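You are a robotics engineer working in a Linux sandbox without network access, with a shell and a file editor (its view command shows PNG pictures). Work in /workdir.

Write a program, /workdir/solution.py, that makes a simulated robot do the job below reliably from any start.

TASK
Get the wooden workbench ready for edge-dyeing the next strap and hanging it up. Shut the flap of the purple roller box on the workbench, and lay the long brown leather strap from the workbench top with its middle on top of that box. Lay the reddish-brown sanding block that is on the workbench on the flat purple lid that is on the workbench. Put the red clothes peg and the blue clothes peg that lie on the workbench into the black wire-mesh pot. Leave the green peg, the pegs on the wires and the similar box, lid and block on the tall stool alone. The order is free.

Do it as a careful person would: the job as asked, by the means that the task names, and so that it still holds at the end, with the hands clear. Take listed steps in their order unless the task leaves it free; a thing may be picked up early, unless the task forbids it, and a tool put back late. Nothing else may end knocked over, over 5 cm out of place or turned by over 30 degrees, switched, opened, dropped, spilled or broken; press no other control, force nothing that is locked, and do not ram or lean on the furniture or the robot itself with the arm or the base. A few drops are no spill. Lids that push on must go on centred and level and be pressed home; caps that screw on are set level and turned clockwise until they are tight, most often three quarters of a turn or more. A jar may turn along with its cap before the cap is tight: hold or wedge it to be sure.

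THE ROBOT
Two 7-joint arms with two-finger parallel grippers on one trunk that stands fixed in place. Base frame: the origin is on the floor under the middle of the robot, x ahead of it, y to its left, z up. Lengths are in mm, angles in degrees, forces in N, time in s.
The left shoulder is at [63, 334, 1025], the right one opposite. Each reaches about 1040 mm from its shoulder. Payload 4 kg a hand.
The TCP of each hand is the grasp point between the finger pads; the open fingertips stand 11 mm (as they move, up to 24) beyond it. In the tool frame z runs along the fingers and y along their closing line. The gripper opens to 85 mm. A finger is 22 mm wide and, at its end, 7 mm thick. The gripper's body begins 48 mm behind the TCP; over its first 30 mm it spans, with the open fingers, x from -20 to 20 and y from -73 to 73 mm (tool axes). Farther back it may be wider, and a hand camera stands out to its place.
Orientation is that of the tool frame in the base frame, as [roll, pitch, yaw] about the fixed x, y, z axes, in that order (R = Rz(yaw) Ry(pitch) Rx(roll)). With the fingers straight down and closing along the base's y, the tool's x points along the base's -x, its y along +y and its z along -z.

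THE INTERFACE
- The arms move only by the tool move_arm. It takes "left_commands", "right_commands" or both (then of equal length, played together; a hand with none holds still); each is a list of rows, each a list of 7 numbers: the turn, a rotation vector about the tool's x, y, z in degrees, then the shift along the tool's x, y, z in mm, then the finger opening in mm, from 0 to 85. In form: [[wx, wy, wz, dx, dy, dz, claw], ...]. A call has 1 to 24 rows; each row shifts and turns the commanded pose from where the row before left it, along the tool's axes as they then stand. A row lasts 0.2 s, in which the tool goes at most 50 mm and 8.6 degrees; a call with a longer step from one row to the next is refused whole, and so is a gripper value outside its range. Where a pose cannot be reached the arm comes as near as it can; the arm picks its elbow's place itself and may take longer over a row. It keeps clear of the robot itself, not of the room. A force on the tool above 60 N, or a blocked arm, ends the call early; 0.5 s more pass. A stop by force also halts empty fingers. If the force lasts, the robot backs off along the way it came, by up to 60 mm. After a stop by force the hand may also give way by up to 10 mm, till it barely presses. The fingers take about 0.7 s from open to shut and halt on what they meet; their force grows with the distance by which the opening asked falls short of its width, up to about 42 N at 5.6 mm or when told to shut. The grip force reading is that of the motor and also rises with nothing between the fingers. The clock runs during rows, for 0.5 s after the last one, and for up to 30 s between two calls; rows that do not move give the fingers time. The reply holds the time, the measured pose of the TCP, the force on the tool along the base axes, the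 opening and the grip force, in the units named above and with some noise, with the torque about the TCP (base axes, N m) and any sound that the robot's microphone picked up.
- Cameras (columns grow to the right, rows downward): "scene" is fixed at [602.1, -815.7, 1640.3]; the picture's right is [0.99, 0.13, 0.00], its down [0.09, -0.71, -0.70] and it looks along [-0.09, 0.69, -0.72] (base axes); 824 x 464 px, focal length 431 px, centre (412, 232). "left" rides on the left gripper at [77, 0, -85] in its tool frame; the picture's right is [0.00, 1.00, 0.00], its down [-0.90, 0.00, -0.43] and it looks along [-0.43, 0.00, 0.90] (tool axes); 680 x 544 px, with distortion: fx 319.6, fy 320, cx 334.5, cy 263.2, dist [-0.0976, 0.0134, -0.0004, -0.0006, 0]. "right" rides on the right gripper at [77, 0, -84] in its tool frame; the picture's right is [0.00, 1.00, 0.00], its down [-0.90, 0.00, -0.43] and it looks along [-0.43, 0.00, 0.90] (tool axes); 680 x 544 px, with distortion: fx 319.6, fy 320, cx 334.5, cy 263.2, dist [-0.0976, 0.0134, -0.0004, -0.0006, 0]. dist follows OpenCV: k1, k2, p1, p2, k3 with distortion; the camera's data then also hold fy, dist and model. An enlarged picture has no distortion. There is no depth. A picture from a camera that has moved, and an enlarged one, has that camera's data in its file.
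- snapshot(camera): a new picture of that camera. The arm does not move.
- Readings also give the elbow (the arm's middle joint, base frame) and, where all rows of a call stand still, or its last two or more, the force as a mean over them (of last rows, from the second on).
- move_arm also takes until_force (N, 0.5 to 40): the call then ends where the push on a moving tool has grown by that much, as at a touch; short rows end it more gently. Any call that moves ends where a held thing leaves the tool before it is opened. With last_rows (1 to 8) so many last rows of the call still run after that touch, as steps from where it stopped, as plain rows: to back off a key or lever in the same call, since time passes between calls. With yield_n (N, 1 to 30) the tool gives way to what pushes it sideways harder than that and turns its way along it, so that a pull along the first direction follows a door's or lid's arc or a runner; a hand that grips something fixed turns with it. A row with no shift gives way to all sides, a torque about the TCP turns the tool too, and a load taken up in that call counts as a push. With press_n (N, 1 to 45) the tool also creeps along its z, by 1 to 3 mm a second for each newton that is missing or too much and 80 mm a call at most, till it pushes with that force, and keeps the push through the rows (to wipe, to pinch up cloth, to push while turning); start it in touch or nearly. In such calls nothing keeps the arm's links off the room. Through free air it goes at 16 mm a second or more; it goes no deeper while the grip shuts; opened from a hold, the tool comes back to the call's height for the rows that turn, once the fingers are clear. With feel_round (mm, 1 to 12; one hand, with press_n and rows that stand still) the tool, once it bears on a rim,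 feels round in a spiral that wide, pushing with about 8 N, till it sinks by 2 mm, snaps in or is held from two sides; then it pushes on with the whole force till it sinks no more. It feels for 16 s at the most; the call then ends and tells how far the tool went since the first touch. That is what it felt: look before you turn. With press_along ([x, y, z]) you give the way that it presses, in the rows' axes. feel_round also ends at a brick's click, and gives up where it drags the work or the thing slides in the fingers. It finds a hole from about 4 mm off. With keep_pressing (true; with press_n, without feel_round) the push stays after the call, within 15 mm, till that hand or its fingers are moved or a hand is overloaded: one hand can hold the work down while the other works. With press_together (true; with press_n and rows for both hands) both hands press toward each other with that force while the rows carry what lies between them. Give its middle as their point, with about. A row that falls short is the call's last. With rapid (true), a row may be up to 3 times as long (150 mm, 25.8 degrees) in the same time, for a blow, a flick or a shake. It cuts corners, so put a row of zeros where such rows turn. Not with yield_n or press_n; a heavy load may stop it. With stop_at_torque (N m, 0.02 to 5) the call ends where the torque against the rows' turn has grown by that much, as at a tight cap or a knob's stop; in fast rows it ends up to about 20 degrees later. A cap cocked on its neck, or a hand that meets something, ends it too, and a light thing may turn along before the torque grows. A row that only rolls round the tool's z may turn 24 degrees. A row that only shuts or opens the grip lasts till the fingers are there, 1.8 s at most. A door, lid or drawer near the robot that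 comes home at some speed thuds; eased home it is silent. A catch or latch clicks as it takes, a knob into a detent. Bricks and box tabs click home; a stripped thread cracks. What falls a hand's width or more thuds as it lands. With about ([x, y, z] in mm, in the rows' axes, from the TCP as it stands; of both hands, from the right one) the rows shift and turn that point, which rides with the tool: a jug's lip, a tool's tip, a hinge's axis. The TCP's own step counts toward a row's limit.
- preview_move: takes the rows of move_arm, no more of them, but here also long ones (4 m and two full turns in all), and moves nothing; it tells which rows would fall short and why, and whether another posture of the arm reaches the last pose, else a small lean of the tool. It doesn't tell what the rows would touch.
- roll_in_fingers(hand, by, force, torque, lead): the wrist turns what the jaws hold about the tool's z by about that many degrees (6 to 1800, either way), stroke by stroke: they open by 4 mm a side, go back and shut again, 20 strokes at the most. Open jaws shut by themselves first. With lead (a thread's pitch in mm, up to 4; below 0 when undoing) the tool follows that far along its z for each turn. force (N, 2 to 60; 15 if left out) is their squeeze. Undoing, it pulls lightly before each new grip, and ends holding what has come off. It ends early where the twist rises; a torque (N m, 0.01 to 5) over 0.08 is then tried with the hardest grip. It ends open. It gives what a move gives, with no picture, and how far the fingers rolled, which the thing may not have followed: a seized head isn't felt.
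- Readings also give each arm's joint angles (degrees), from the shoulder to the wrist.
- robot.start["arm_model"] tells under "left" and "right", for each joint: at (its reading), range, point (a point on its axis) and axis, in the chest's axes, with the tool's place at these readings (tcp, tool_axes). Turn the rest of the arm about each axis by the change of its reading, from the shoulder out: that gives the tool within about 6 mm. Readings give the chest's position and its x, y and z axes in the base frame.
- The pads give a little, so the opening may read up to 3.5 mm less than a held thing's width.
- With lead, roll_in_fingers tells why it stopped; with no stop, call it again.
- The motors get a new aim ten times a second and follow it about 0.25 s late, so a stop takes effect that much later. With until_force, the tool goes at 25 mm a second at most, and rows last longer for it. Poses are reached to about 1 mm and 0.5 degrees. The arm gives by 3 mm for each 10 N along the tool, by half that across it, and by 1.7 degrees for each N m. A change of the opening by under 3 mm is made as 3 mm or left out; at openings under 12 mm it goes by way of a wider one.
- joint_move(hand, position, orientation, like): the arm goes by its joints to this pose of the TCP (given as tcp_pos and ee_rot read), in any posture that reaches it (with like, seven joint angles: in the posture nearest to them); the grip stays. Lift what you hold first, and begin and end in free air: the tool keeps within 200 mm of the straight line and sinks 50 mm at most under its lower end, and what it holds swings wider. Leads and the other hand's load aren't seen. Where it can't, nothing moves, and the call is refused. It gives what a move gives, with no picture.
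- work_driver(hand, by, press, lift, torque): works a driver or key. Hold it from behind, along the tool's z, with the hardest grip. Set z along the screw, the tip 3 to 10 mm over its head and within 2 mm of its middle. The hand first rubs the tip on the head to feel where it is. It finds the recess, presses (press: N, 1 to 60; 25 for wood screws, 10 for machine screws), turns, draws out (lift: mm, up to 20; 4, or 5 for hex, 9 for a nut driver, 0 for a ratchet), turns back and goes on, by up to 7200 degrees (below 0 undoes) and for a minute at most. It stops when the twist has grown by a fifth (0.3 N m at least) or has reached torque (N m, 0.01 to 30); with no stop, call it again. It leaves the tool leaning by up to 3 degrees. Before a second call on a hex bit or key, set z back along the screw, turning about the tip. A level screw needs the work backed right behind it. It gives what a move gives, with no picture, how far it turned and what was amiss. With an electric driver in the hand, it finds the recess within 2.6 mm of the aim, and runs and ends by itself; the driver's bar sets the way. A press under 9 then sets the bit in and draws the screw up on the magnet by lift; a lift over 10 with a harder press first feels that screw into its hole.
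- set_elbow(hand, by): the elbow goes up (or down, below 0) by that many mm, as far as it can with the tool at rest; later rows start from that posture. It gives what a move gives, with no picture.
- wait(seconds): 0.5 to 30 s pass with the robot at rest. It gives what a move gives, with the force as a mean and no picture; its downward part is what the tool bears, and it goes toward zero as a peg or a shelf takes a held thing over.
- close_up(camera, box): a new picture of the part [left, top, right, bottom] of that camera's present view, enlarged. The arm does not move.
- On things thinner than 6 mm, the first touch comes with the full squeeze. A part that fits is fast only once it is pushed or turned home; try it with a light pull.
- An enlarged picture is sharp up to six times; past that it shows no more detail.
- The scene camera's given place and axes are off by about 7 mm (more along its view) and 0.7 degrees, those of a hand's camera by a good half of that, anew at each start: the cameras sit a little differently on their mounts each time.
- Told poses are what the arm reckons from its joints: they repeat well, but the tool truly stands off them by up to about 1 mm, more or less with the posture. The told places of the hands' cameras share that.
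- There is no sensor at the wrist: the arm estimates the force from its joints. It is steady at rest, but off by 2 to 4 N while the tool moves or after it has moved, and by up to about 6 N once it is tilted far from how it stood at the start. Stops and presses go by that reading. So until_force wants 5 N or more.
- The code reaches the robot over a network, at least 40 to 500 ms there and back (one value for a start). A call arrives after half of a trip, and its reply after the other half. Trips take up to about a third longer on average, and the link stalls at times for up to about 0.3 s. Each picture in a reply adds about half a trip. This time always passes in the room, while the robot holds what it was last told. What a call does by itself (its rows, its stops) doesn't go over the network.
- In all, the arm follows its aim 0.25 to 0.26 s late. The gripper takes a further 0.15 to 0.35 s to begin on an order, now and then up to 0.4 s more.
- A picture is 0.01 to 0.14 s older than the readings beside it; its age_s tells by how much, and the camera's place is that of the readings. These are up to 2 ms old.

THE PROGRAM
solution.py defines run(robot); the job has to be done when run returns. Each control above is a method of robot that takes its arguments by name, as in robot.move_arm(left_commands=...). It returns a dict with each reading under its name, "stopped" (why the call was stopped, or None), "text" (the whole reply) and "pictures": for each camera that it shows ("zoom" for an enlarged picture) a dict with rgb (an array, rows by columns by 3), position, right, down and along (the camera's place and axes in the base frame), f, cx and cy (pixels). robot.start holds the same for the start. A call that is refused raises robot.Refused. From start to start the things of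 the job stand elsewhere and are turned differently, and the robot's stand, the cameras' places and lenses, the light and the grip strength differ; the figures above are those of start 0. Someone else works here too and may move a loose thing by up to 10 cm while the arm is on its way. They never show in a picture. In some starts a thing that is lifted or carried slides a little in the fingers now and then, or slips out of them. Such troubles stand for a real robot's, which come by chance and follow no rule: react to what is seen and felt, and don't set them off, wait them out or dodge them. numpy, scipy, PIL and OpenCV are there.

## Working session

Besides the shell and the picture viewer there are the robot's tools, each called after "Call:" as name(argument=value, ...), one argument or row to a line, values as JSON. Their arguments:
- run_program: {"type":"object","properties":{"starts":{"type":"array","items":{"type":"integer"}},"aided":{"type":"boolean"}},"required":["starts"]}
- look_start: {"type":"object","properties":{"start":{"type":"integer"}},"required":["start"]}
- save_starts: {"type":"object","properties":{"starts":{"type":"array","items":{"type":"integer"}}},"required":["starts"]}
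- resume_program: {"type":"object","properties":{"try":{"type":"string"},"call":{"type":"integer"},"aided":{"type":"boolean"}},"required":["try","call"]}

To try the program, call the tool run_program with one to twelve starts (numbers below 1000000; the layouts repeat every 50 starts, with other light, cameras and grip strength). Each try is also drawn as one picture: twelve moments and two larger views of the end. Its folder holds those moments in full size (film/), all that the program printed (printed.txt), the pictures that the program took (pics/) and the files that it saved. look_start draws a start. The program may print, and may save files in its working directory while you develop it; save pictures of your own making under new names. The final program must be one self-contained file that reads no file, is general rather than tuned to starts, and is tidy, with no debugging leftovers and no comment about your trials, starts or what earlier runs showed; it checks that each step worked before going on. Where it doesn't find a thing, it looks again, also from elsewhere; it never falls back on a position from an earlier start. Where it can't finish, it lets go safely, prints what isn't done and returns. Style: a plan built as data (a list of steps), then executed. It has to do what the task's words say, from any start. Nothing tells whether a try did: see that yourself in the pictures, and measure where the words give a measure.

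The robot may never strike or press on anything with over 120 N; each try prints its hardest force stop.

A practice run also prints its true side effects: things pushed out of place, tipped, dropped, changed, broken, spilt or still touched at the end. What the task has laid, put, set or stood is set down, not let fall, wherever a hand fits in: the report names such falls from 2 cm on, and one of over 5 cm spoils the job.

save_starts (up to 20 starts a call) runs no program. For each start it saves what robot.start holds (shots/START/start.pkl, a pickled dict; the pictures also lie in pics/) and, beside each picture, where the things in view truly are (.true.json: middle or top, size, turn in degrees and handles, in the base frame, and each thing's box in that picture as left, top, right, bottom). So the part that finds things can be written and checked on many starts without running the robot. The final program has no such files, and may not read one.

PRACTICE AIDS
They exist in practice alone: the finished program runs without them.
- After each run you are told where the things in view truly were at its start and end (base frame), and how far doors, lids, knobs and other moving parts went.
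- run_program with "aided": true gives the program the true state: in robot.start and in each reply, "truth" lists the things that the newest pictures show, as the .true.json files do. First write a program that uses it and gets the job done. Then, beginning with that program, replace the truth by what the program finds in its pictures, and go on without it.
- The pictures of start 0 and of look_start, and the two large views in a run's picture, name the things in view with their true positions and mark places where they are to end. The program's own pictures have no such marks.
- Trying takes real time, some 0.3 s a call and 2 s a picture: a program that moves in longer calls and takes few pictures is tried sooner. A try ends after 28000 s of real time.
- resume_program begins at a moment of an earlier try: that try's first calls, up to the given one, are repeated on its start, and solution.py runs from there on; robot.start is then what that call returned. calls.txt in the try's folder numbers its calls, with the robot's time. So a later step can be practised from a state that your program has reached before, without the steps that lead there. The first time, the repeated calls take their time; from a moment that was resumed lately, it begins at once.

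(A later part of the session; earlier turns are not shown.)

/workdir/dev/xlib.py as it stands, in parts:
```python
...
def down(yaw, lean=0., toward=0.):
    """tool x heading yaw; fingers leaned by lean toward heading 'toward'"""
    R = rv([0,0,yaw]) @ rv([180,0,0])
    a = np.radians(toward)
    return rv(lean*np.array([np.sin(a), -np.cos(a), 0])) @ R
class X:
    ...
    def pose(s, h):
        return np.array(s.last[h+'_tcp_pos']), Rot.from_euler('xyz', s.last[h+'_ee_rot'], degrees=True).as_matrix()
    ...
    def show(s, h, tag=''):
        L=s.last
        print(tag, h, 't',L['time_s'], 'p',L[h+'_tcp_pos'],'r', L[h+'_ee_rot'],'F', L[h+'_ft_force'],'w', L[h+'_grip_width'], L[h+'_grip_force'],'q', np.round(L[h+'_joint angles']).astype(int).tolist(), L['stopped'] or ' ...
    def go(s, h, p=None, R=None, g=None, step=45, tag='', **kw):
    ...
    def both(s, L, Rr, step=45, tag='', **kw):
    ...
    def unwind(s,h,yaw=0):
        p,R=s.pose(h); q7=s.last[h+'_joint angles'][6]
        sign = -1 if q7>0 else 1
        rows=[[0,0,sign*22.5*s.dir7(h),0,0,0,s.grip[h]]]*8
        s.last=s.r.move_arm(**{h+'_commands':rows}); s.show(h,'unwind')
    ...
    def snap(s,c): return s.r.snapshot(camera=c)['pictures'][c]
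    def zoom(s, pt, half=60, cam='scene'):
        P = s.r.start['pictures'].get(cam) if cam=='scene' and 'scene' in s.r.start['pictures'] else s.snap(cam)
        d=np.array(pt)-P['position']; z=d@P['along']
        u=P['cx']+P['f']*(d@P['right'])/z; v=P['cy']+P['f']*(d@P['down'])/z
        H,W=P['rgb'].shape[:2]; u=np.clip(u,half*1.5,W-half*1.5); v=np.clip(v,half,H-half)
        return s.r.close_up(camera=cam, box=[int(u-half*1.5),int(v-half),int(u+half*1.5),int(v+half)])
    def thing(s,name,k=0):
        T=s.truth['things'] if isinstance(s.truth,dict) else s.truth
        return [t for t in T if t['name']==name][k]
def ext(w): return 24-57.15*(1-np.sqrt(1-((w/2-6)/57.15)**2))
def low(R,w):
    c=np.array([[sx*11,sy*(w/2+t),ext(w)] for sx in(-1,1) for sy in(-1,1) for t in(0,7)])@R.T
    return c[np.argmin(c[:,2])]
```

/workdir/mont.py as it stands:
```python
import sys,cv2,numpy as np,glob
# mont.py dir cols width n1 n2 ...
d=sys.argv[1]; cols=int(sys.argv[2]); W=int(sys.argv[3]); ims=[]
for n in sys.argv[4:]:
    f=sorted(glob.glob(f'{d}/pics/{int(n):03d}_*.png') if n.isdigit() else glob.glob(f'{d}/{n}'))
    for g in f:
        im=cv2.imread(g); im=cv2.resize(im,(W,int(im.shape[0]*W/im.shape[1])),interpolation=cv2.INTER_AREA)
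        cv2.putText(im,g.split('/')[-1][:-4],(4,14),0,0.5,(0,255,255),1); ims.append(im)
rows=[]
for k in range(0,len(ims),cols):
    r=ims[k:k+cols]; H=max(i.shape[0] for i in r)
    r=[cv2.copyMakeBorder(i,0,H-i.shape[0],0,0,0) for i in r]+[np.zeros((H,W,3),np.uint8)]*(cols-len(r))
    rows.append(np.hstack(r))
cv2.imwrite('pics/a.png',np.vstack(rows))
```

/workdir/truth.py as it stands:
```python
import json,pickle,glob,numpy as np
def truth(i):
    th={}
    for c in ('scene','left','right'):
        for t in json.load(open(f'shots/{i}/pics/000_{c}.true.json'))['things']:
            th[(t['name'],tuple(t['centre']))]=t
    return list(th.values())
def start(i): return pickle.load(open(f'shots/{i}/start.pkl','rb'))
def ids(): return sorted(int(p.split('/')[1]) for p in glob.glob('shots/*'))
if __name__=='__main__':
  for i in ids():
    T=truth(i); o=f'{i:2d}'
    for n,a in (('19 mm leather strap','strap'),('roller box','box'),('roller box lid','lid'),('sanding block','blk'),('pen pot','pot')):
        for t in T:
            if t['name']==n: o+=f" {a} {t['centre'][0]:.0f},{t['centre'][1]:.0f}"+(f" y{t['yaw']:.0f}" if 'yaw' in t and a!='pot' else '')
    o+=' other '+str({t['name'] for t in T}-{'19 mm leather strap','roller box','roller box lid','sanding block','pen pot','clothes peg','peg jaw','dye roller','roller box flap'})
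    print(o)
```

View /workdir/pics/a.png

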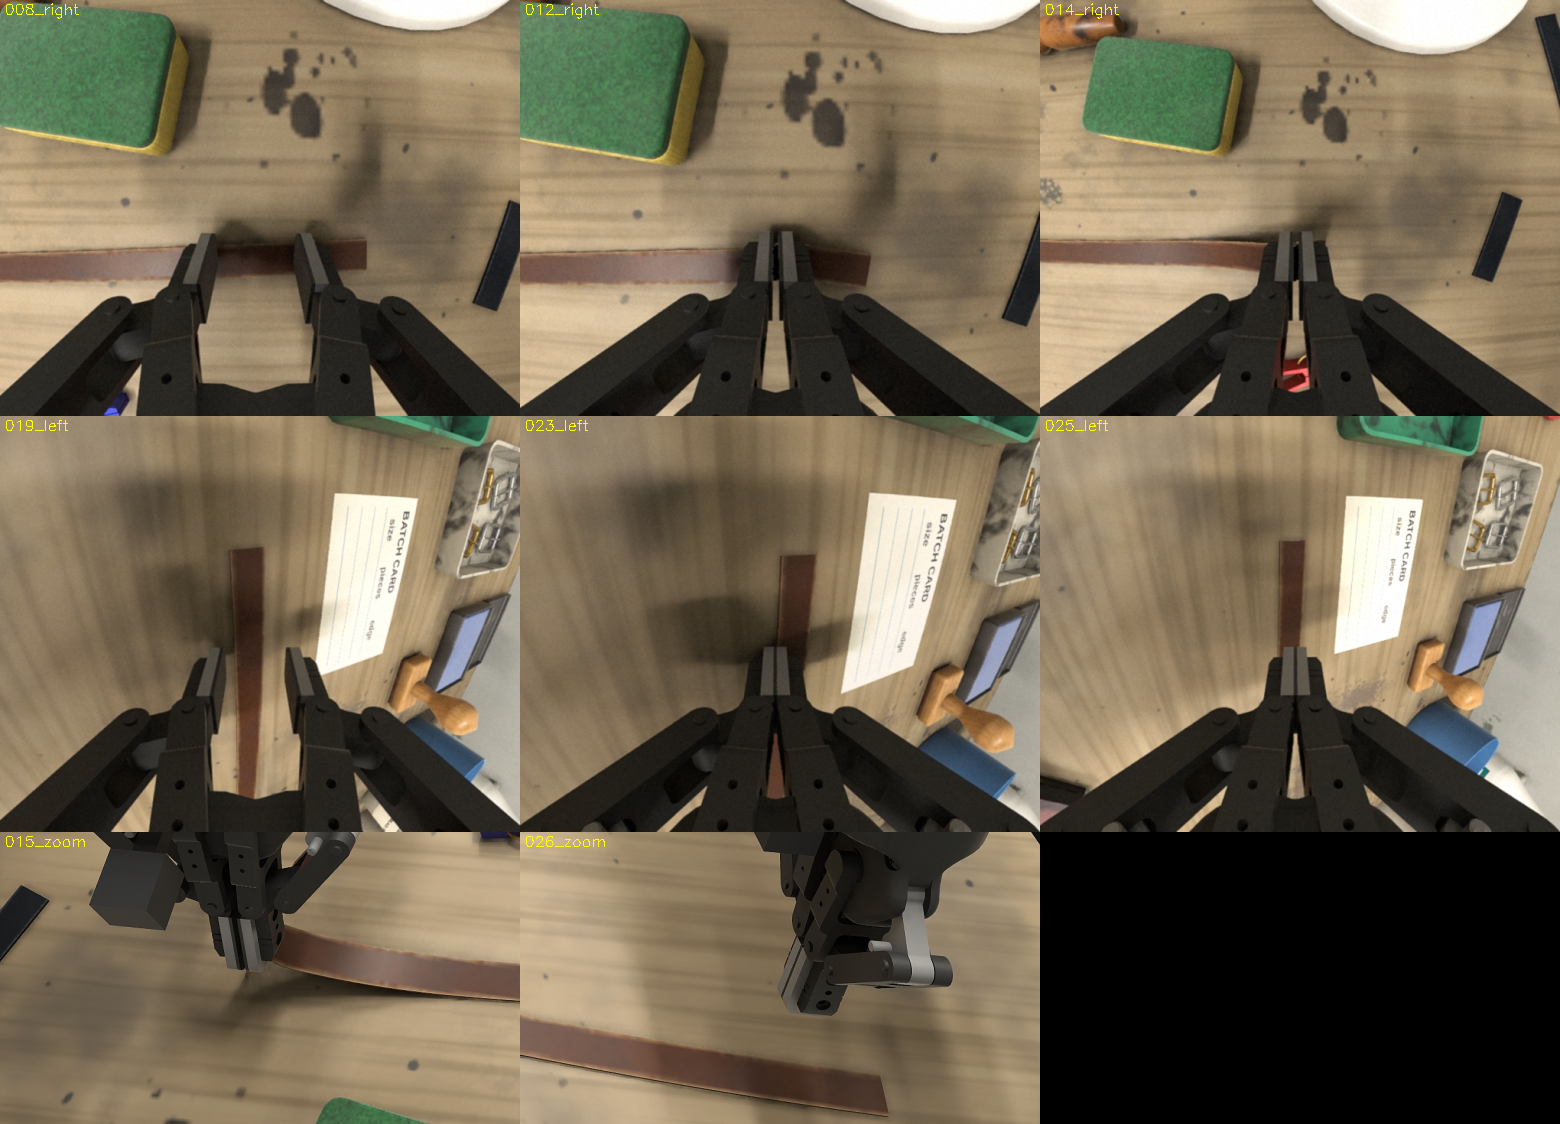

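```bash
cd /workdir; cat > dev/vis.py <<'E'
import numpy as np, cv2, json
def load(path):
    P=json.load(open(path.replace('.png','.json'))); P={k:(np.array(v) if isinstance(v,list) else v) for k,v in P.items()}
    P['rgb']=cv2.imread(path)[:,:,::-1].copy(); return P
def proj(P,X):
    d=np.asarray(X,float)-P['position']; z=d@P['along']; a=d@P['right']/z; b=d@P['down']/z
    if 'dist' in P:
        k1,k2,p1,p2,k3=P['dist']; r=a*a+b*b; s=1+k1*r+k2*r*r+k3*r**3
        a,b=a*s+2*p1*a*b+p2*(r+2*a*a), b*s+p1*(r+2*b*b)+2*p2*a*b
    return np.stack([P['cx']+P['f']*a,P['cy']+P.get('fy',P['f'])*b],-1)
def ortho(P,x0,x1,y0,y1,z,res):
    X,Y=np.meshgrid(np.arange(x1,x0,-res),np.arange(y1,y0,-res),indexing='ij')
    uv=proj(P,np.stack([X,Y,np.full_like(X,z,float)],-1)).astype(np.float32)
    return cv2.remap(P['rgb'],uv[...,0],uv[...,1],cv2.INTER_CUBIC)
E
python3 - <<'E'
import sys; sys.path.insert(0,'dev')
from vis import *
from truth import *
print({(t['name'],tuple(t['size']),tuple(t['foot_top_z'])) for i in ids() for t in truth(i) if 'size' in t})
a=ortho(load('runs/003_start5/pics/005_left.png'),420,1000,0,800,800,1.0)
b=ortho(load('runs/003_start5/pics/006_right.png'),420,1000,-700,0,800,1.0)
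m=np.hstack([a,b]).copy()
for x in range(500,1000,100): cv2.line(m,(0,1000-x),(1500,1000-x),(0,255,255),1); cv2.putText(m,str(x),(0,998-x),0,.5,(0,255,255))
for y in range(-600,800,100): cv2.line(m,(800-y,0),(800-y,12),(0,255,255),1); cv2.putText(m,str(y),(800-y,25),0,.5,(0,255,255))
c=ortho(load('runs/003_start5/pics/009_right.png'),665,715,-349,-249,813,0.14).copy()
for k in range(0,100,10): cv2.line(c,(int(k/.14),0),(int(k/.14),10),(0,0,255),1); cv2.line(c,(0,int(k/.14)),(10,int(k/.14)),(0,0,255),1)
c=cv2.copyMakeBorder(c,0,0,0,1500-c.shape[1],0)
cv2.imwrite('pics/a.png',np.vstack([m,c])[:,:,::-1])
E
```

```text
{('pen pot', (80.0, 80.0, 98.0), (800.0, 898.0)), ('roller box lid', (118.0, 98.0, 20.0), (800.0, 820.0)), ('sanding block', (115.0, 54.0, 17.0), (800.0, 817.0)), ('clothes peg', (13.0, 27.0, 62.0), (800.0, 813.0)), ('roller box', (112.0, 92.0, 32.0), (800.0, 832.0))}
```

View /workdir/pics/a.png

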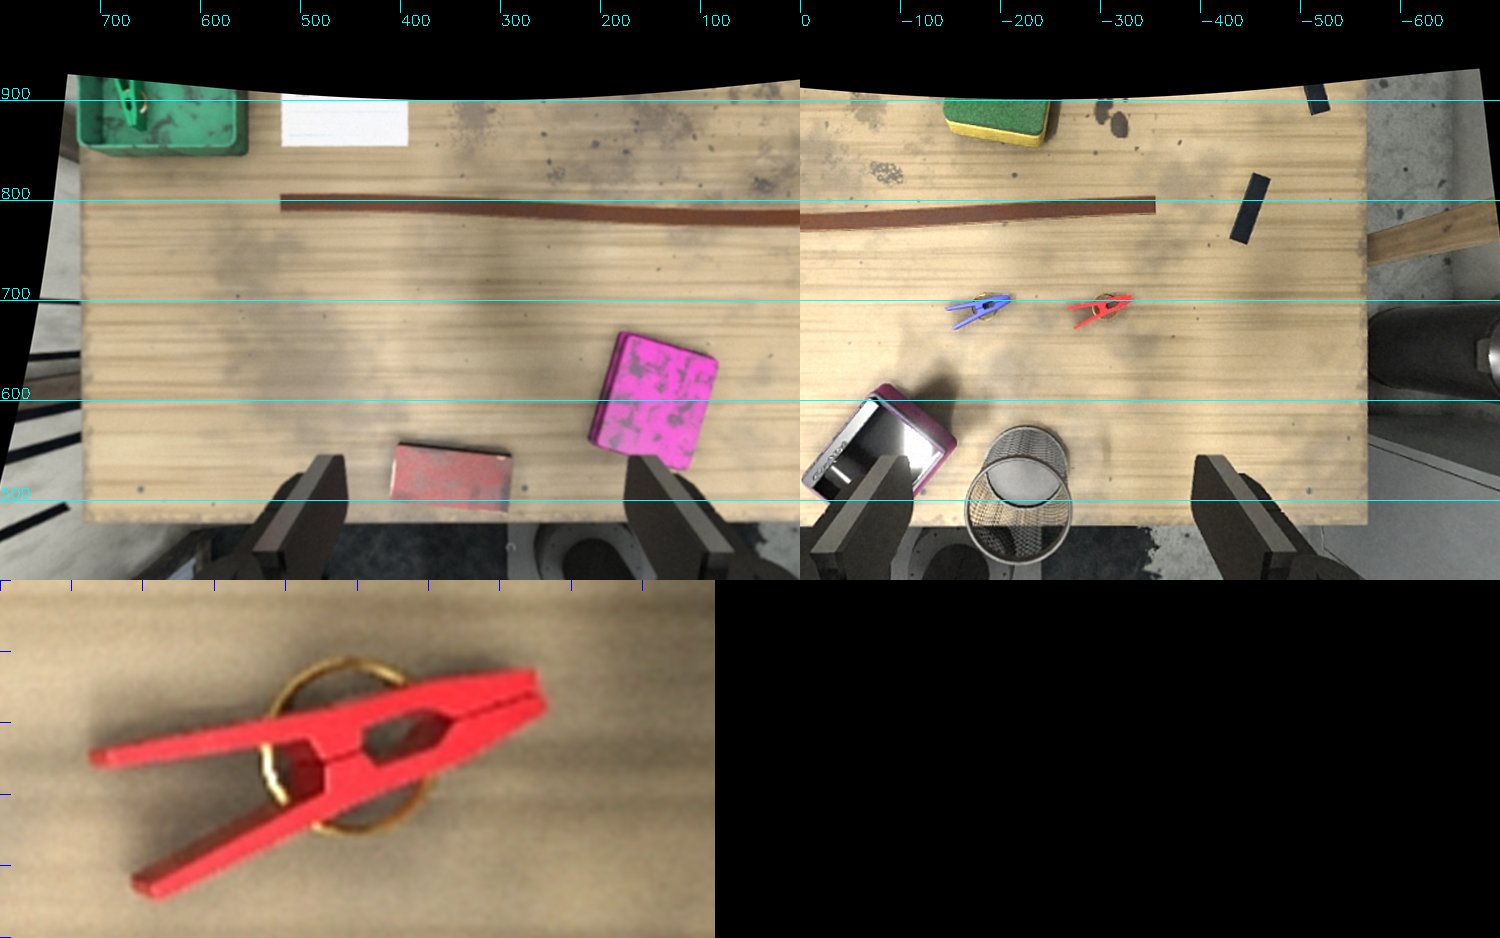

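```bash
cd /workdir; cat > dev/e3.py <<'E'
def hd(a): return np.array([np.cos(np.radians(a)),np.sin(np.radians(a)),0])
def run(robot):
    x=X(robot)
    box=x.thing('roller box'); pot=np.array(x.thing('pen pot')['centre'])
    pegs=sorted([np.array(t['centre']) for t in x.truth if t['name']=='clothes peg'],key=lambda p:p[1])
    x.unwind('right'); h='right'
    x.go(h,[620,-250,1080],down(0,15,0))
    u=hd(box['yaw']); v=hd(box['yaw']+90); c=np.array(box['centre']); c[2]=831
    hinge=c-53*u+7*v
    yaw=(box['yaw']+90)%180-90
    R=down(yaw); Z=np.array([0,0,1.])
    def tip(a,z): return hinge+a*u+(z+24)*Z
    x.go(h,tip(-50,120),R,g=0); x.go(h,tip(-50,35),R); x.snap(h)
    for a in (-30,-20,-10,0,10,20):
        x.go(h,tip(a,35),R,step=5,tag=f'a{a}'); 
        if a in(-10,20): x.zoom(c+[0,0,20],55)
    x.go(h,tip(40,35),R,step=5); x.zoom(c+[0,0,20],55)
    x.go(h,tip(40,-8),R,step=4,until_force=8); print(x.last['text'].split('chest axes')[1]); x.zoom(c+[0,0,20],55)
    x.go(h,tip(40,120),R); x.zoom(c+[0,0,20],55); x.snap(h)
    # peg 1: top grasp, let go at the rim
    p=pegs[1].copy(); R=down(-72)
    p[2]=826; x.go(h,p+[0,0,130],R,g=40); x.go(h,p,R); x.snap(h); x.go(h,g=0); x.snap(h)
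    x.go(h,p+[0,0,140],R); x.go(h,[pot[0],pot[1],966],R); x.snap(h)
    x.go(h,[pot[0],pot[1],850],R,step=5,until_force=5); x.zoom(pot,70); x.snap(h)
    x.go(h,[pot[0],pot[1],925],R); x.go(h,g=35); x.go(h,[pot[0],pot[1],1000],R); x.snap(h)
    print(x.last['text'].split('chest axes')[1])
    # peg 2: leaning grasp on the handles
    a=55; R=down(-72,a,-72); w=36
    apex=pegs[0]+hd(-72)*(-24); apex[2]=801.5
    lo=R@[-11,0,ext(15)]
    p=apex-lo
    x.go(h,p+[0,0,170],R,g=w); x.go(h,p+[0,0,30],R); x.go(h,p,R,step=10); x.snap(h); x.go(h,g=0); x.snap(h); x.zoom(pegs[0],50)
    x.go(h,p+[0,0,170],R); R=down(-72); q=pot-hd(-72)*8
    x.go(h,[q[0],q[1],990],R); x.snap(h); x.zoom([q[0],q[1],950],70)
    x.go(h,[q[0],q[1],850],R,step=5,until_force=5); x.zoom(pot,70); x.snap(h)
    p,_=x.pose(h); x.go(h,p+[0,0,6],R); x.go(h,g=26); x.zoom(pot,70); x.go(h,p+[0,0,120],R); x.snap(h)
E
cat dev/xlib.py dev/e3.py > solution.py
```

```text
(no output)
```

Call:
run_program(
  starts=[3],
  aided=true,
)

```text
start 3: the program ran to its end; ended at 59 s after 54 calls; force stops 0; side effects: none; picture: runs/006_start3/film.png
truly, at the start (base frame, mm): sanding block middle [525.0, 492.0, 808.0], turned -54.0 degrees; roller box lid middle [543.0, 324.0, 810.0], turned -11.0 degrees; clothes peg middle [690.0, -129.0, 806.0], turned -44.0 degrees; pen pot middle [513.0, -308.0, 849.0], turned 51.0 degrees; clothes peg middle [690.0, -249.0, 806.0], turned -44.0 degrees; roller box flap middle [551.0, 82.0, 858.0], turned to 115.0 degrees (shut 0.0, open 115.0); 19 mm leather strap middle [786.0, 135.0, 801.0], its own corners [[770.0, -21.0, 801.0], [804.0, -305.0, 801.0], [804.0, 575.0, 801.0], [785.0, 575.0, 801.0]], 100% lying open; roller box middle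 [555.0, 17.0, 816.0], turned -79.0 degrees; dye roller middle [560.0, -5.0, 821.0], turned to -0.0 degrees (shut 0.0, open 360.0)
truly, at the end (base frame, mm): sanding block middle [525.0, 492.0, 808.0], turned -54.0 degrees; roller box lid middle [543.0, 324.0, 810.0], turned -11.0 degrees; clothes peg middle [505.0, -312.0, 810.0], turned -145.0 degrees; pen pot middle [513.0, -308.0, 849.0], turned 51.0 degrees; clothes peg middle [522.0, -306.0, 816.0], turned -163.0 degrees; roller box flap middle [558.0, 42.0, 831.0], turned to -0.0 degrees (shut 0.0, open 115.0); 19 mm leather strap middle [786.0, 135.0, 801.0], its own corners [[770.0, -21.0, 801.0], [804.0, -305.0, 801.0], [804.0, 575.0, 801.0], [785.0, 575.0, 801.0]], 100% lying open; roller box middle [555.0, 17.0, 816.0], turned -80.0 degrees; peg jaw middle [526.0, -307.0, 811.0], turned to -0.0 degrees (shut 0.0, open 27.0); peg jaw middle [511.0, -313.0, 810.0], turned to -0.0 degrees (shut 0.0, open 27.0); dye roller middle [560.0, -5.0, 821.0], turned to 0.0 degrees (shut 0.0, open 360.0); leather offcut middle [790.0, -400.0, 801.0], its own corners [[820.0, -421.0, 801.0], [826.0, -403.0, 801.0], [760.0, -379.0, 801.0], [754.0, -397.0, 801.0]], 100% lying open; sponge middle [890.0, -150.0, 816.0]
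truly, parts that move: roller box flap turns from 0 (shut) to 115 (open) degrees: 115 at the start, -0 to 115 on the way, -0 at the end; dye roller turns from 0 (shut) to 360 (open) degrees: -0 at the start, -0 to -0 on the way, 0 at the end; peg jaw turns from 0 (shut) to 27 (open) degrees: -0 at the start, -0 to -0 on the way, -0 at the end; peg jaw turns from 0 (shut) to 27 (open) degrees: -0 at the start, -0 to -0 on the way, -0 at the end; peg jaw turns from 0 (shut) to 27 (open) degrees: -0 at the start, -0 to -0 on the way, -0 at the end; peg jaw turns from 0 (shut) to 27 (open) degrees: -0 at the start, -0 to -0 on the way, -0 at the end; peg jaw turns from 0 (shut) to 27 (open) degrees: -0 at the start, -0 to -0 on the way, -0 at the end; peg jaw turns from 0 (shut) to 27 (open) degrees: -0 at the start, -0 to -0 on the way, -0 at the end
 83, -66]  
 right t 28.7 p [689.9, -129.0, 966.1] r [179.8, -0.1, -71.8] F [-0.5, -0.3, -0.2] w 26.2 26.6 q [31, 61, 62, 33, -52, 101, -74]  
 right t 31.3 p [513.8, -308.4, 965.2] r [-179.9, 0.1, -72.2] F [0.1, -0.9, -1.5] w 26.2 26.7 q [46, 39, 74, 93, -38, 77, -38]  
 right t 35.9 p [514.5, -307.5, 880.7] r [-179.9, 0.1, -71.8] F [-0.8, -1.4, 1.6] w 26.2 26.7 q [43, 45, 68, 101, -46, 67, -33] stopped in row 20 (right hand): the force on the tool changed by as much as was asked; the commanded pose now lies on the row's line, as far along as the tool got 
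 right t 37.6 p [511.8, -308.0, 924.9] r [179.8, 0.1, -72.2] F [-0.9, 0.0, -0.8] w 26.2 27.1 q [44, 41, 70, 97, -41, 72, -37]  
 right t 38.7 p [511.8, -308.0, 924.9] r [179.8, 0.1, -72.2] F [-0.9, -0.1, -0.7] w 35.3 0.0 q [44, 41, 70, 97, -41, 72, -37]  ['heard: thud']
 right t 39.7 p [512.3, -307.6, 1000.3] r [-179.5, -0.2, -71.8] F [-1.0, -0.2, 0.9] w 35.3 0.2 q [47, 36, 75, 90, -36, 81, -41]  
: [[1.0, 0.0, 0.0001], [0.0, 1.0, -0.0001], [-0.0001, 0.0001, 1.0]]
 right t 41.8 p [678.8, -214.7, 992.7] r [179.1, -55.3, -71.7] F [0.8, -2.1, 1.4] w 35.3 0.2 q [57, 74, 86, 52, -21, 84, -76]  
 right t 43.1 p [678.3, -212.2, 854.7] r [-179.8, -55.0, -72.0] F [1.2, 0.0, 0.7] w 35.3 0.1 q [59, 85, 82, 59, -27, 74, -83]  
 right t 44.5 p [678.3, -213.2, 823.9] r [-179.8, -54.9, -71.9] F [0.9, -1.2, 0.5] w 35.3 0.0 q [59, 87, 81, 59, -28, 72, -85]  
 right t 46.0 p [678.3, -213.3, 824.1] r [-179.9, -54.4, -71.9] F [0.9, -1.1, 1.5] w 10.1 26.7 q [59, 87, 81, 59, -28, 72, -84]  ['heard: thud']
 right t 47.5 p [678.1, -213.4, 994.9] r [179.9, -55.0, -72.1] F [0.8, -0.9, 1.2] w 10.1 27.1 q [57, 73, 86, 53, -21, 83, -76]  
 right t 50.2 p [511.1, -301.0, 989.3] r [179.9, -0.3, -71.6] F [-0.4, 0.0, -0.3] w 10.1 26.5 q [47, 37, 74, 91, -36, 80, -41]  
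 right t 55.4 p [511.4, -301.1, 887.2] r [-179.9, -0.2, -71.9] F [0.3, -0.2, 0.2] w 10.1 26.6 q [44, 44, 68, 101, -44, 67, -35] stopped in row 22 (right hand): the force on the tool changed by as much as was asked; the commanded pose now lies on the row's line, as far along as the tool got 
 right t 56.4 p [511.2, -301.2, 893.5] r [-179.9, 0.3, -71.9] F [0.6, -0.5, 0.3] w 10.1 26.6 q [44, 43, 68, 100, -44, 68, -35]  
 right t 57.6 p [511.2, -301.2, 893.5] r [-179.9, 0.3, -71.9] F [0.6, -0.5, 0.3] w 25.5 0.0 q [44, 43, 68, 100, -44, 68, -35]  
 right t 58.8 p [512.1, -300.7, 1007.6] r [-180.0, -0.3, -72.3] F [0.1, -1.5, -0.3] w 25.5 0.1 q [48, 36, 75, 88, -35, 82, -43]
```

```bash
cd /workdir; head -24 runs/006_start3/printed.txt | cut -c1-200; python3 mont.py runs/006_start3 4 440 'pics/*zoom.png' 'pics/0[2-9]*_right.png'
```

```text
unwind right t 3.6 p [355.1, -123.4, 1174.1] r [-179.7, -0.2, -0.3] F [-1.2, -2.0, -1.6] w 85.0 0.1 q [86, 9, 64, 78, -8, 98, -25]  
 right t 5.6 p [620.9, -249.9, 1080.1] r [180.0, -14.5, 0.1] F [-0.7, -0.3, -1.1] w 85.0 0.0 q [41, 31, 57, 72, -29, 76, 13]  
 right t 8.3 p [541.6, 119.0, 972.0] r [-179.9, -0.5, -79.0] F [-0.3, -0.6, 1.7] w 0.0 22.2 q [58, 61, 66, 33, -54, 102, -106]  
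 right t 9.3 p [541.9, 119.3, 891.4] r [-179.7, -0.1, -78.9] F [-0.4, -0.8, 0.5] w 0.0 21.2 q [62, 64, 64, 46, -54, 90, -100]  
a-30 right t 10.8 p [547.4, 100.2, 889.1] r [179.8, 0.4, -78.9] F [-1.3, 0.0, 0.2] w 0.0 21.8 q [61, 64, 65, 50, -55, 90, -97]  
a-20 right t 11.9 p [547.2, 89.7, 890.1] r [179.9, -0.1, -78.9] F [-1.4, -0.8, -0.4] w 0.0 22.0 q [62, 63, 65, 52, -54, 89, -95]  
a-10 right t 12.9 p [550.3, 80.9, 890.1] r [-179.6, 0.0, -78.9] F [-1.5, -0.7, 0.2] w 0.0 22.2 q [62, 62, 65, 54, -54, 88, -94]  
a0 right t 14.2 p [551.4, 70.1, 890.0] r [179.8, -0.1, -79.4] F [-1.5, 0.4, 0.0] w 0.0 21.8 q [61, 62, 65, 55, -53, 88, -93]  
a10 right t 15.1 p [553.8, 60.1, 889.5] r [179.8, -0.1, -78.9] F [-1.3, -0.1, 0.0] w 0.0 21.9 q [61, 62, 65, 56, -53, 87, -91]  
a20 right t 16.1 p [555.9, 50.9, 891.0] r [-179.7, 0.4, -78.9] F [-1.3, -1.0, -0.2] w 0.0 22.0 q [61, 61, 65, 59, -53, 86, -89]  
 right t 17.7 p [559.3, 31.3, 889.3] r [179.8, -0.2, -78.9] F [-1.9, -1.5, -0.1] w 0.0 22.0 q [60, 60, 65, 61, -52, 86, -87]  
 right t 20.6 p [558.8, 31.2, 859.9] r [-179.8, -0.1, -78.9] F [-1.1, -0.8, -0.6] w 0.0 21.6 q [61, 62, 65, 64, -54, 82, -85] stopped in row 11 (right hand): the force on the tool changed by as much a
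: [[1.0, 0.0, 0.0], [0.0, 1.0, 0.0], [0.0, 0.0, 1.0]]
heard: click
stopped in row 11 (right hand): the force on the tool changed by as much as was asked; the commanded pose now lies on the row's line, as far along as the tool got
 right t 21.9 p [559.4, 30.8, 975.5] r [180.0, -0.1, -79.3] F [-0.8, -1.4, 1.1] w 0.0 22.1 q [58, 56, 67, 51, -50, 96, -91]  
 right t 24.6 p [690.0, -127.5, 955.0] r [179.8, 0.2, -71.8] F [-0.5, -0.9, -0.3] w 39.9 0.0 q [32, 62, 62, 35, -52, 99, -73]  
 right t 25.8 p [690.8, -128.6, 826.2] r [-179.8, -0.1, -72.2] F [-0.2, 0.0, -0.1] w 39.9 0.1 q [37, 68, 61, 51, -54, 83, -66]  
 right t 27.2 p [690.5, -129.1, 826.0] r [-179.8, 0.0, -72.2] F [-0.7, -0.9, -1.0] w 26.2 27.0 q [37, 68, 61, 51, -54, 83, -66]  
 right t 28.7 p [689.9, -129.0, 966.1] r [179.8, -0.1, -71.8] F [-0.5, -0.3, -0.2] w 26.2 26.6 q [31, 61, 62, 33, -52, 101, -74]  
 right t 31.3 p [513.8, -308.4, 965.2] r [-179.9, 0.1, -72.2] F [0.1, -0.9, -1.5] w 26.2 26.7 q [46, 39, 74, 93, -38, 77, -38]  
 right t 35.9 p [514.5, -307.5, 880.7] r [-179.9, 0.1, -71.8] F [-0.8, -1.4, 1.6] w 26.2 26.7 q [43, 45, 68, 101, -46, 67, -33] stopped in row 20 (right hand): the force on the tool changed by as much
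 right t 37.6 p [511.8, -308.0, 924.9] r [179.8, 0.1, -72.2] F [-0.9, 0.0, -0.8] w 26.2 27.1 q [44, 41, 70, 97, -41, 72, -37]  
 right t 38.7 p [511.8, -308.0, 924.9] r [179.8, 0.1, -72.2] F [-0.9, -0.1, -0.7] w 35.3 0.0 q [44, 41, 70, 97, -41, 72, -37]  ['heard: thud']
```

View /workdir/pics/a.png

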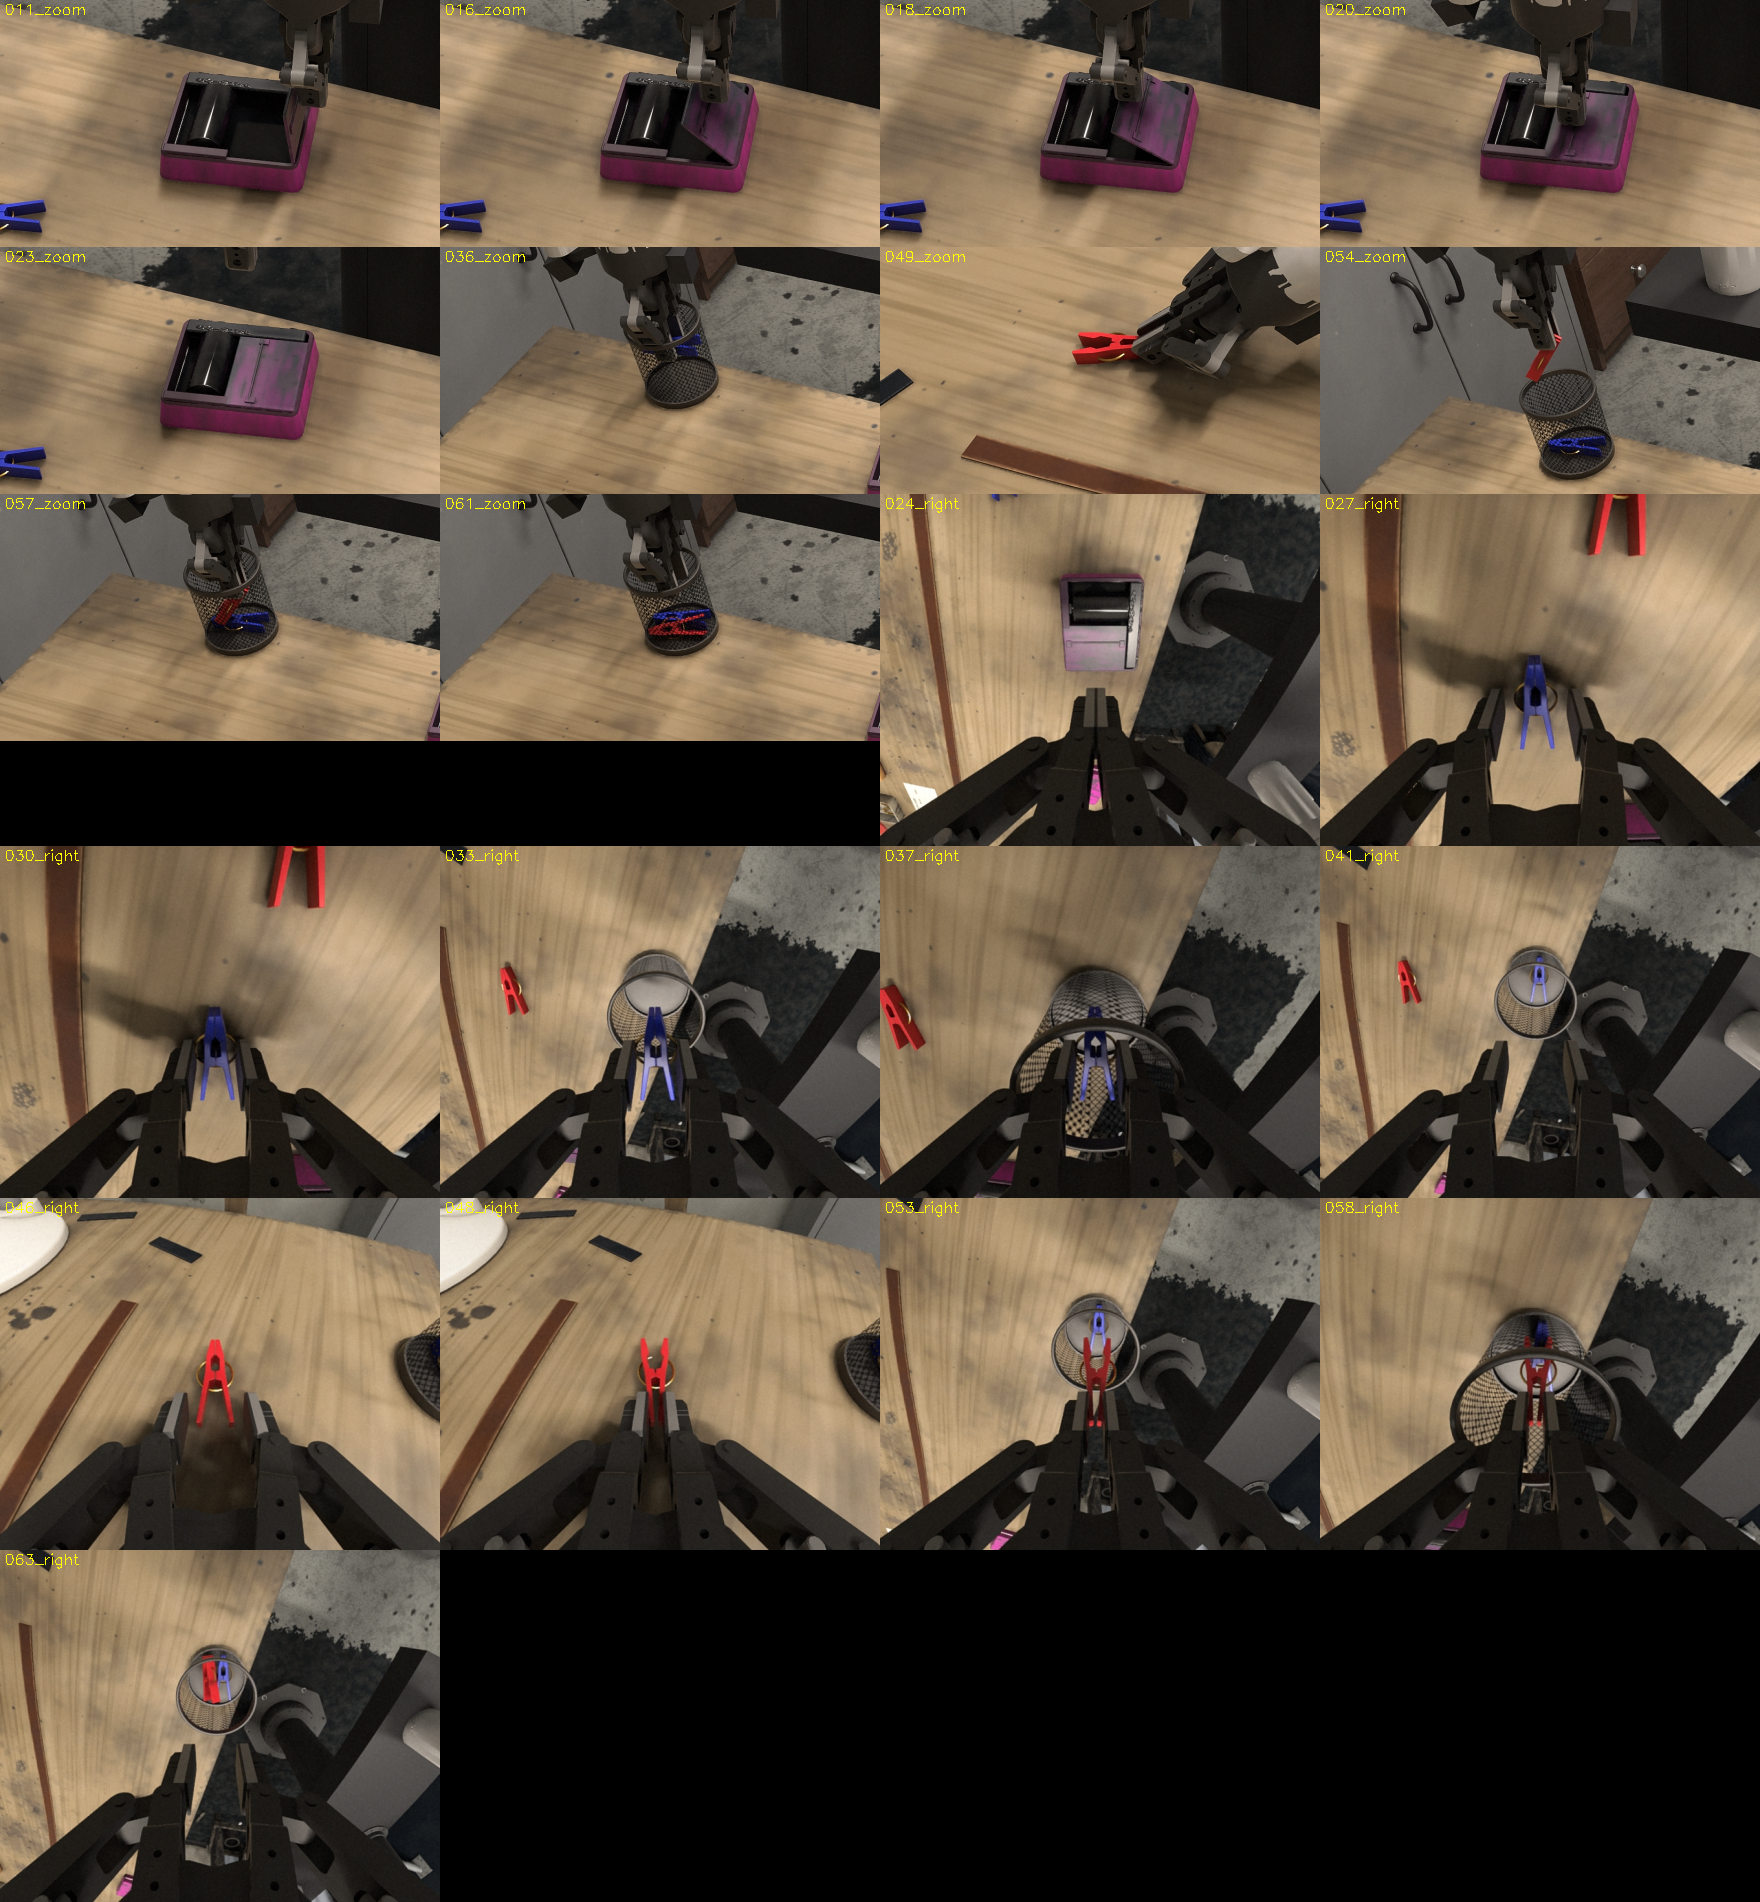

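```bash
cd /workdir; cat > dev/lines.py <<'E'
import sys; sys.path.insert(0,'.')
from truth import *
import cv2
def hd(a): return np.array([np.cos(np.radians(a)),np.sin(np.radians(a))])
def rect(P,c,yaw,s):
    d=P-c; q=np.abs(np.stack([d@hd(yaw),d@hd(yaw+90)],-1))-np.array(s)/2
    return np.linalg.norm(np.maximum(q,0),axis=-1)+np.minimum(q.max(-1),0)
tiles=[]
for i in ids():
    T={t['name']:t for t in truth(i)}; g=lambda n:np.array(T[n]['centre'][:2])
    s=g('19 mm leather strap'); b=g('roller box'); best=[]
    for th in range(0,180,2):
      for off in (-18,-9,0,9,18):
        P=b+off*hd(th+90)+np.linspace(-430,430,87)[:,None]*hd(th)
        cl=min(rect(P,g('roller box lid'),T['roller box lid']['yaw'],(118,98)).min(),(np.linalg.norm(P-g('pen pot'),axis=1)-40).min())-9.5
        far=P[:,0].max()-s[0]
        over=10*((P[:,0]<s[0]-303)|(P[:,1]<s[1]-645)|(P[:,1]>s[1]+630)).sum()
        if far<50: best.append((over+abs(off)+max(0,25-cl)*3+(1000 if cl<10 else 0),th,off,round(cl),over,round(far)))
    m=min(best); print(i,m[1:])
    im=np.full((130,330,3),255,np.uint8); f=lambda p:(int((s[1]+680-p[1])/4.1),int((s[0]+100-p[0])/4.1))
    cv2.rectangle(im,f(s+[100,635]),f(s+[-308,-650]),(150,200,220),-1)
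    for n,sz in(('roller box',(112,92)),('roller box lid',(118,98))):
        y=T[n]['yaw']; cv2.fillPoly(im,[np.array([f(g(n)+a*sz[0]/2*hd(y)+c*sz[1]/2*hd(y+90)) for a,c in((1,1),(1,-1),(-1,-1),(-1,1))])],(120,0,120) if n=='roller box' else (255,0,255))
    cv2.circle(im,f(g('pen pot')),10,(0,0,0),-1); c=b+m[2]*hd(m[1]+90)
    cv2.line(im,f(c-430*hd(m[1])),f(c+430*hd(m[1])),(20,50,140),4); cv2.putText(im,str(i),(0,14),0,.5,(0,0,0)); tiles.append(im)
cv2.imwrite('pics/a.png',np.vstack([np.hstack(tiles[k:k+4]) for k in range(0,20,4)]))
E
python3 dev/lines.py
```

```text
0 (88, 18, 29, np.int64(0), -200)
1 (90, -18, 20, np.int64(0), -158)
2 (98, 18, 13, np.int64(60), -175)
3 (70, 0, 22, np.int64(220), -84)
4 (74, 0, 32, np.int64(0), -56)
5 (106, -18, 13, np.int64(160), -108)
6 (86, 0, 44, np.int64(0), -236)
7 (82, 0, 64, np.int64(0), -181)
8 (86, 0, 31, np.int64(0), -49)
9 (76, -18, 18, np.int64(130), -125)
10 (76, 0, 26, np.int64(0), -12)
11 (102, 0, 27, np.int64(0), -95)
12 (108, -9, 21, np.int64(150), -84)
13 (74, 0, 31, np.int64(80), -82)
14 (84, 0, 27, np.int64(0), -204)
15 (84, 0, 33, np.int64(0), -199)
16 (108, 18, 17, np.int64(10), -39)
17 (62, 0, 25, np.int64(280), -27)
18 (78, -9, 31, np.int64(0), -119)
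19 (76, 0, 35, np.int64(0), 15)
```

View /workdir/pics/a.png

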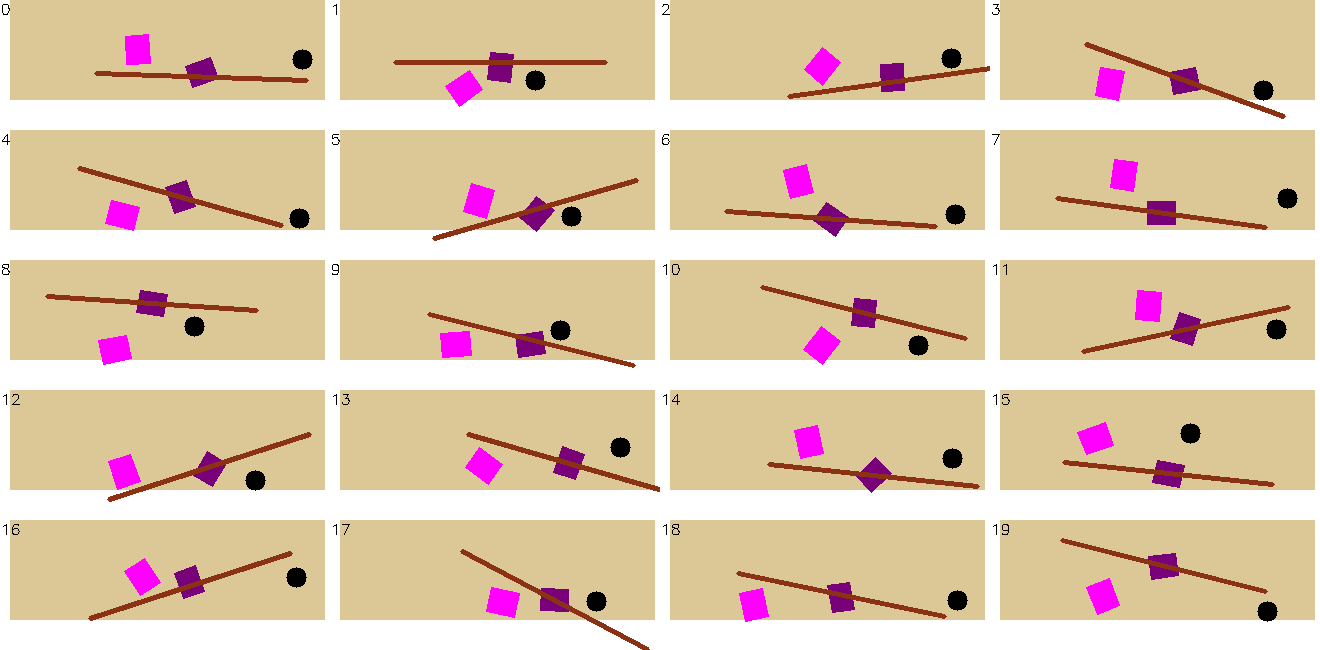

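```bash
cd /workdir; cat > dev/e4.py <<'E'
def hd(a): return np.array([np.cos(np.radians(a)),np.sin(np.radians(a)),0])
Z=np.array([0,0,1.])
def run(robot):
    x=X(robot)
    box=x.thing('roller box'); s=np.array(x.thing('19 mm leather strap')['centre'])
    x.unwind('left'); x.unwind('right'); h='right'
    x.both(([620,330,1080],down(0,15,0)),([620,-250,1080],down(0,15,0)))
    u=hd(box['yaw']); v=hd(box['yaw']+90); c=np.array(box['centre']); c[2]=831
    hinge=c-53*u+7*v
    R=down(box['yaw']-90 if 0<box['yaw'] else box['yaw']+90) if 0 else down((box['yaw']+90)%180-90)
    def tip(a,z): return hinge+a*u+(z+24)*Z
    x.go(h,tip(-50,120),R,g=0); x.go(h,tip(-50,35),R); x.go(h,tip(40,35),R,step=10); x.go(h,tip(40,-8),R,step=4,until_force=8); x.go(h,tip(40,160),R)
    w=40; R=down(0,24,0); lo=R@[-9,0,24]
    P={'left':s+[8,390,0],'right':s+[8,-390,0]}
    T={k:np.array([*(P[k]-lo)[:2],803-low(R,w)[2]]) for k in P}
    x.both((T['left']+[-20,0,140],R,w),(T['right']+[-20,0,140],R,w))
    x.both((T['left']+[0,0,8],R),(T['right']+[0,0,8],R))
    for k in P: x.go(k,T[k]+[0,0,-10],R,step=3,until_force=6)
    rows=[[0,0,0,0,0,0,w]]*2+[[0,0,0,0,0,0,0]]*6
    x.last=robot.move_arm(left_commands=rows,right_commands=rows,press_n=10)
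    for k in P: x.grip[k]=0; x.show(k,'pinch')
    x.both((T['left']+[0,-25,200],R),(T['right']+[0,25,200],R),step=20)
    x.snap('scene')
    x.both((T['left']+[0,20,200],R),(T['right']+[0,-20,200],R),step=4,until_force=5,tag='taut')
    x.snap('scene'); x.snap('left'); x.snap('right')
    half=np.linalg.norm(x.pose('left')[0]-x.pose('right')[0])/2; print('half',half)
    aL,aR=64,-72
    mid=(aL+aR+180)/2
    def ends(aL,aR,r,z):
        out=[]
        for a,yaw in((aL,aL-90),(aR,aR+90)):
            Rk=down(yaw,20,yaw); p=c+r*hd(a); p[2]=z
            out.append((p-Rk@[-9,0,24],Rk))
        return out
    x.both(*ends(mid,mid-180,half-12,1020),step=25); x.snap('scene')
    x.both(*ends(mid,mid-180,half-20,930),step=15); x.snap('scene')
    x.both(*ends(aL,aR,half-20,925),step=10); x.snap('scene')
    x.both(*ends(aL,aR,half-12,860),step=10); x.snap('scene')
    x.both(*ends(aL,aR,half-10,808),step=10); x.snap('scene')
    x.both((None,None,40),(None,None,40)); 
    x.both(*ends(aL,aR,half-10,1000),step=20); x.snap('scene')
    robot.wait(seconds=5); x.snap('scene')
E
cat dev/xlib.py dev/e4.py > solution.py
```

```text
(no output)
```

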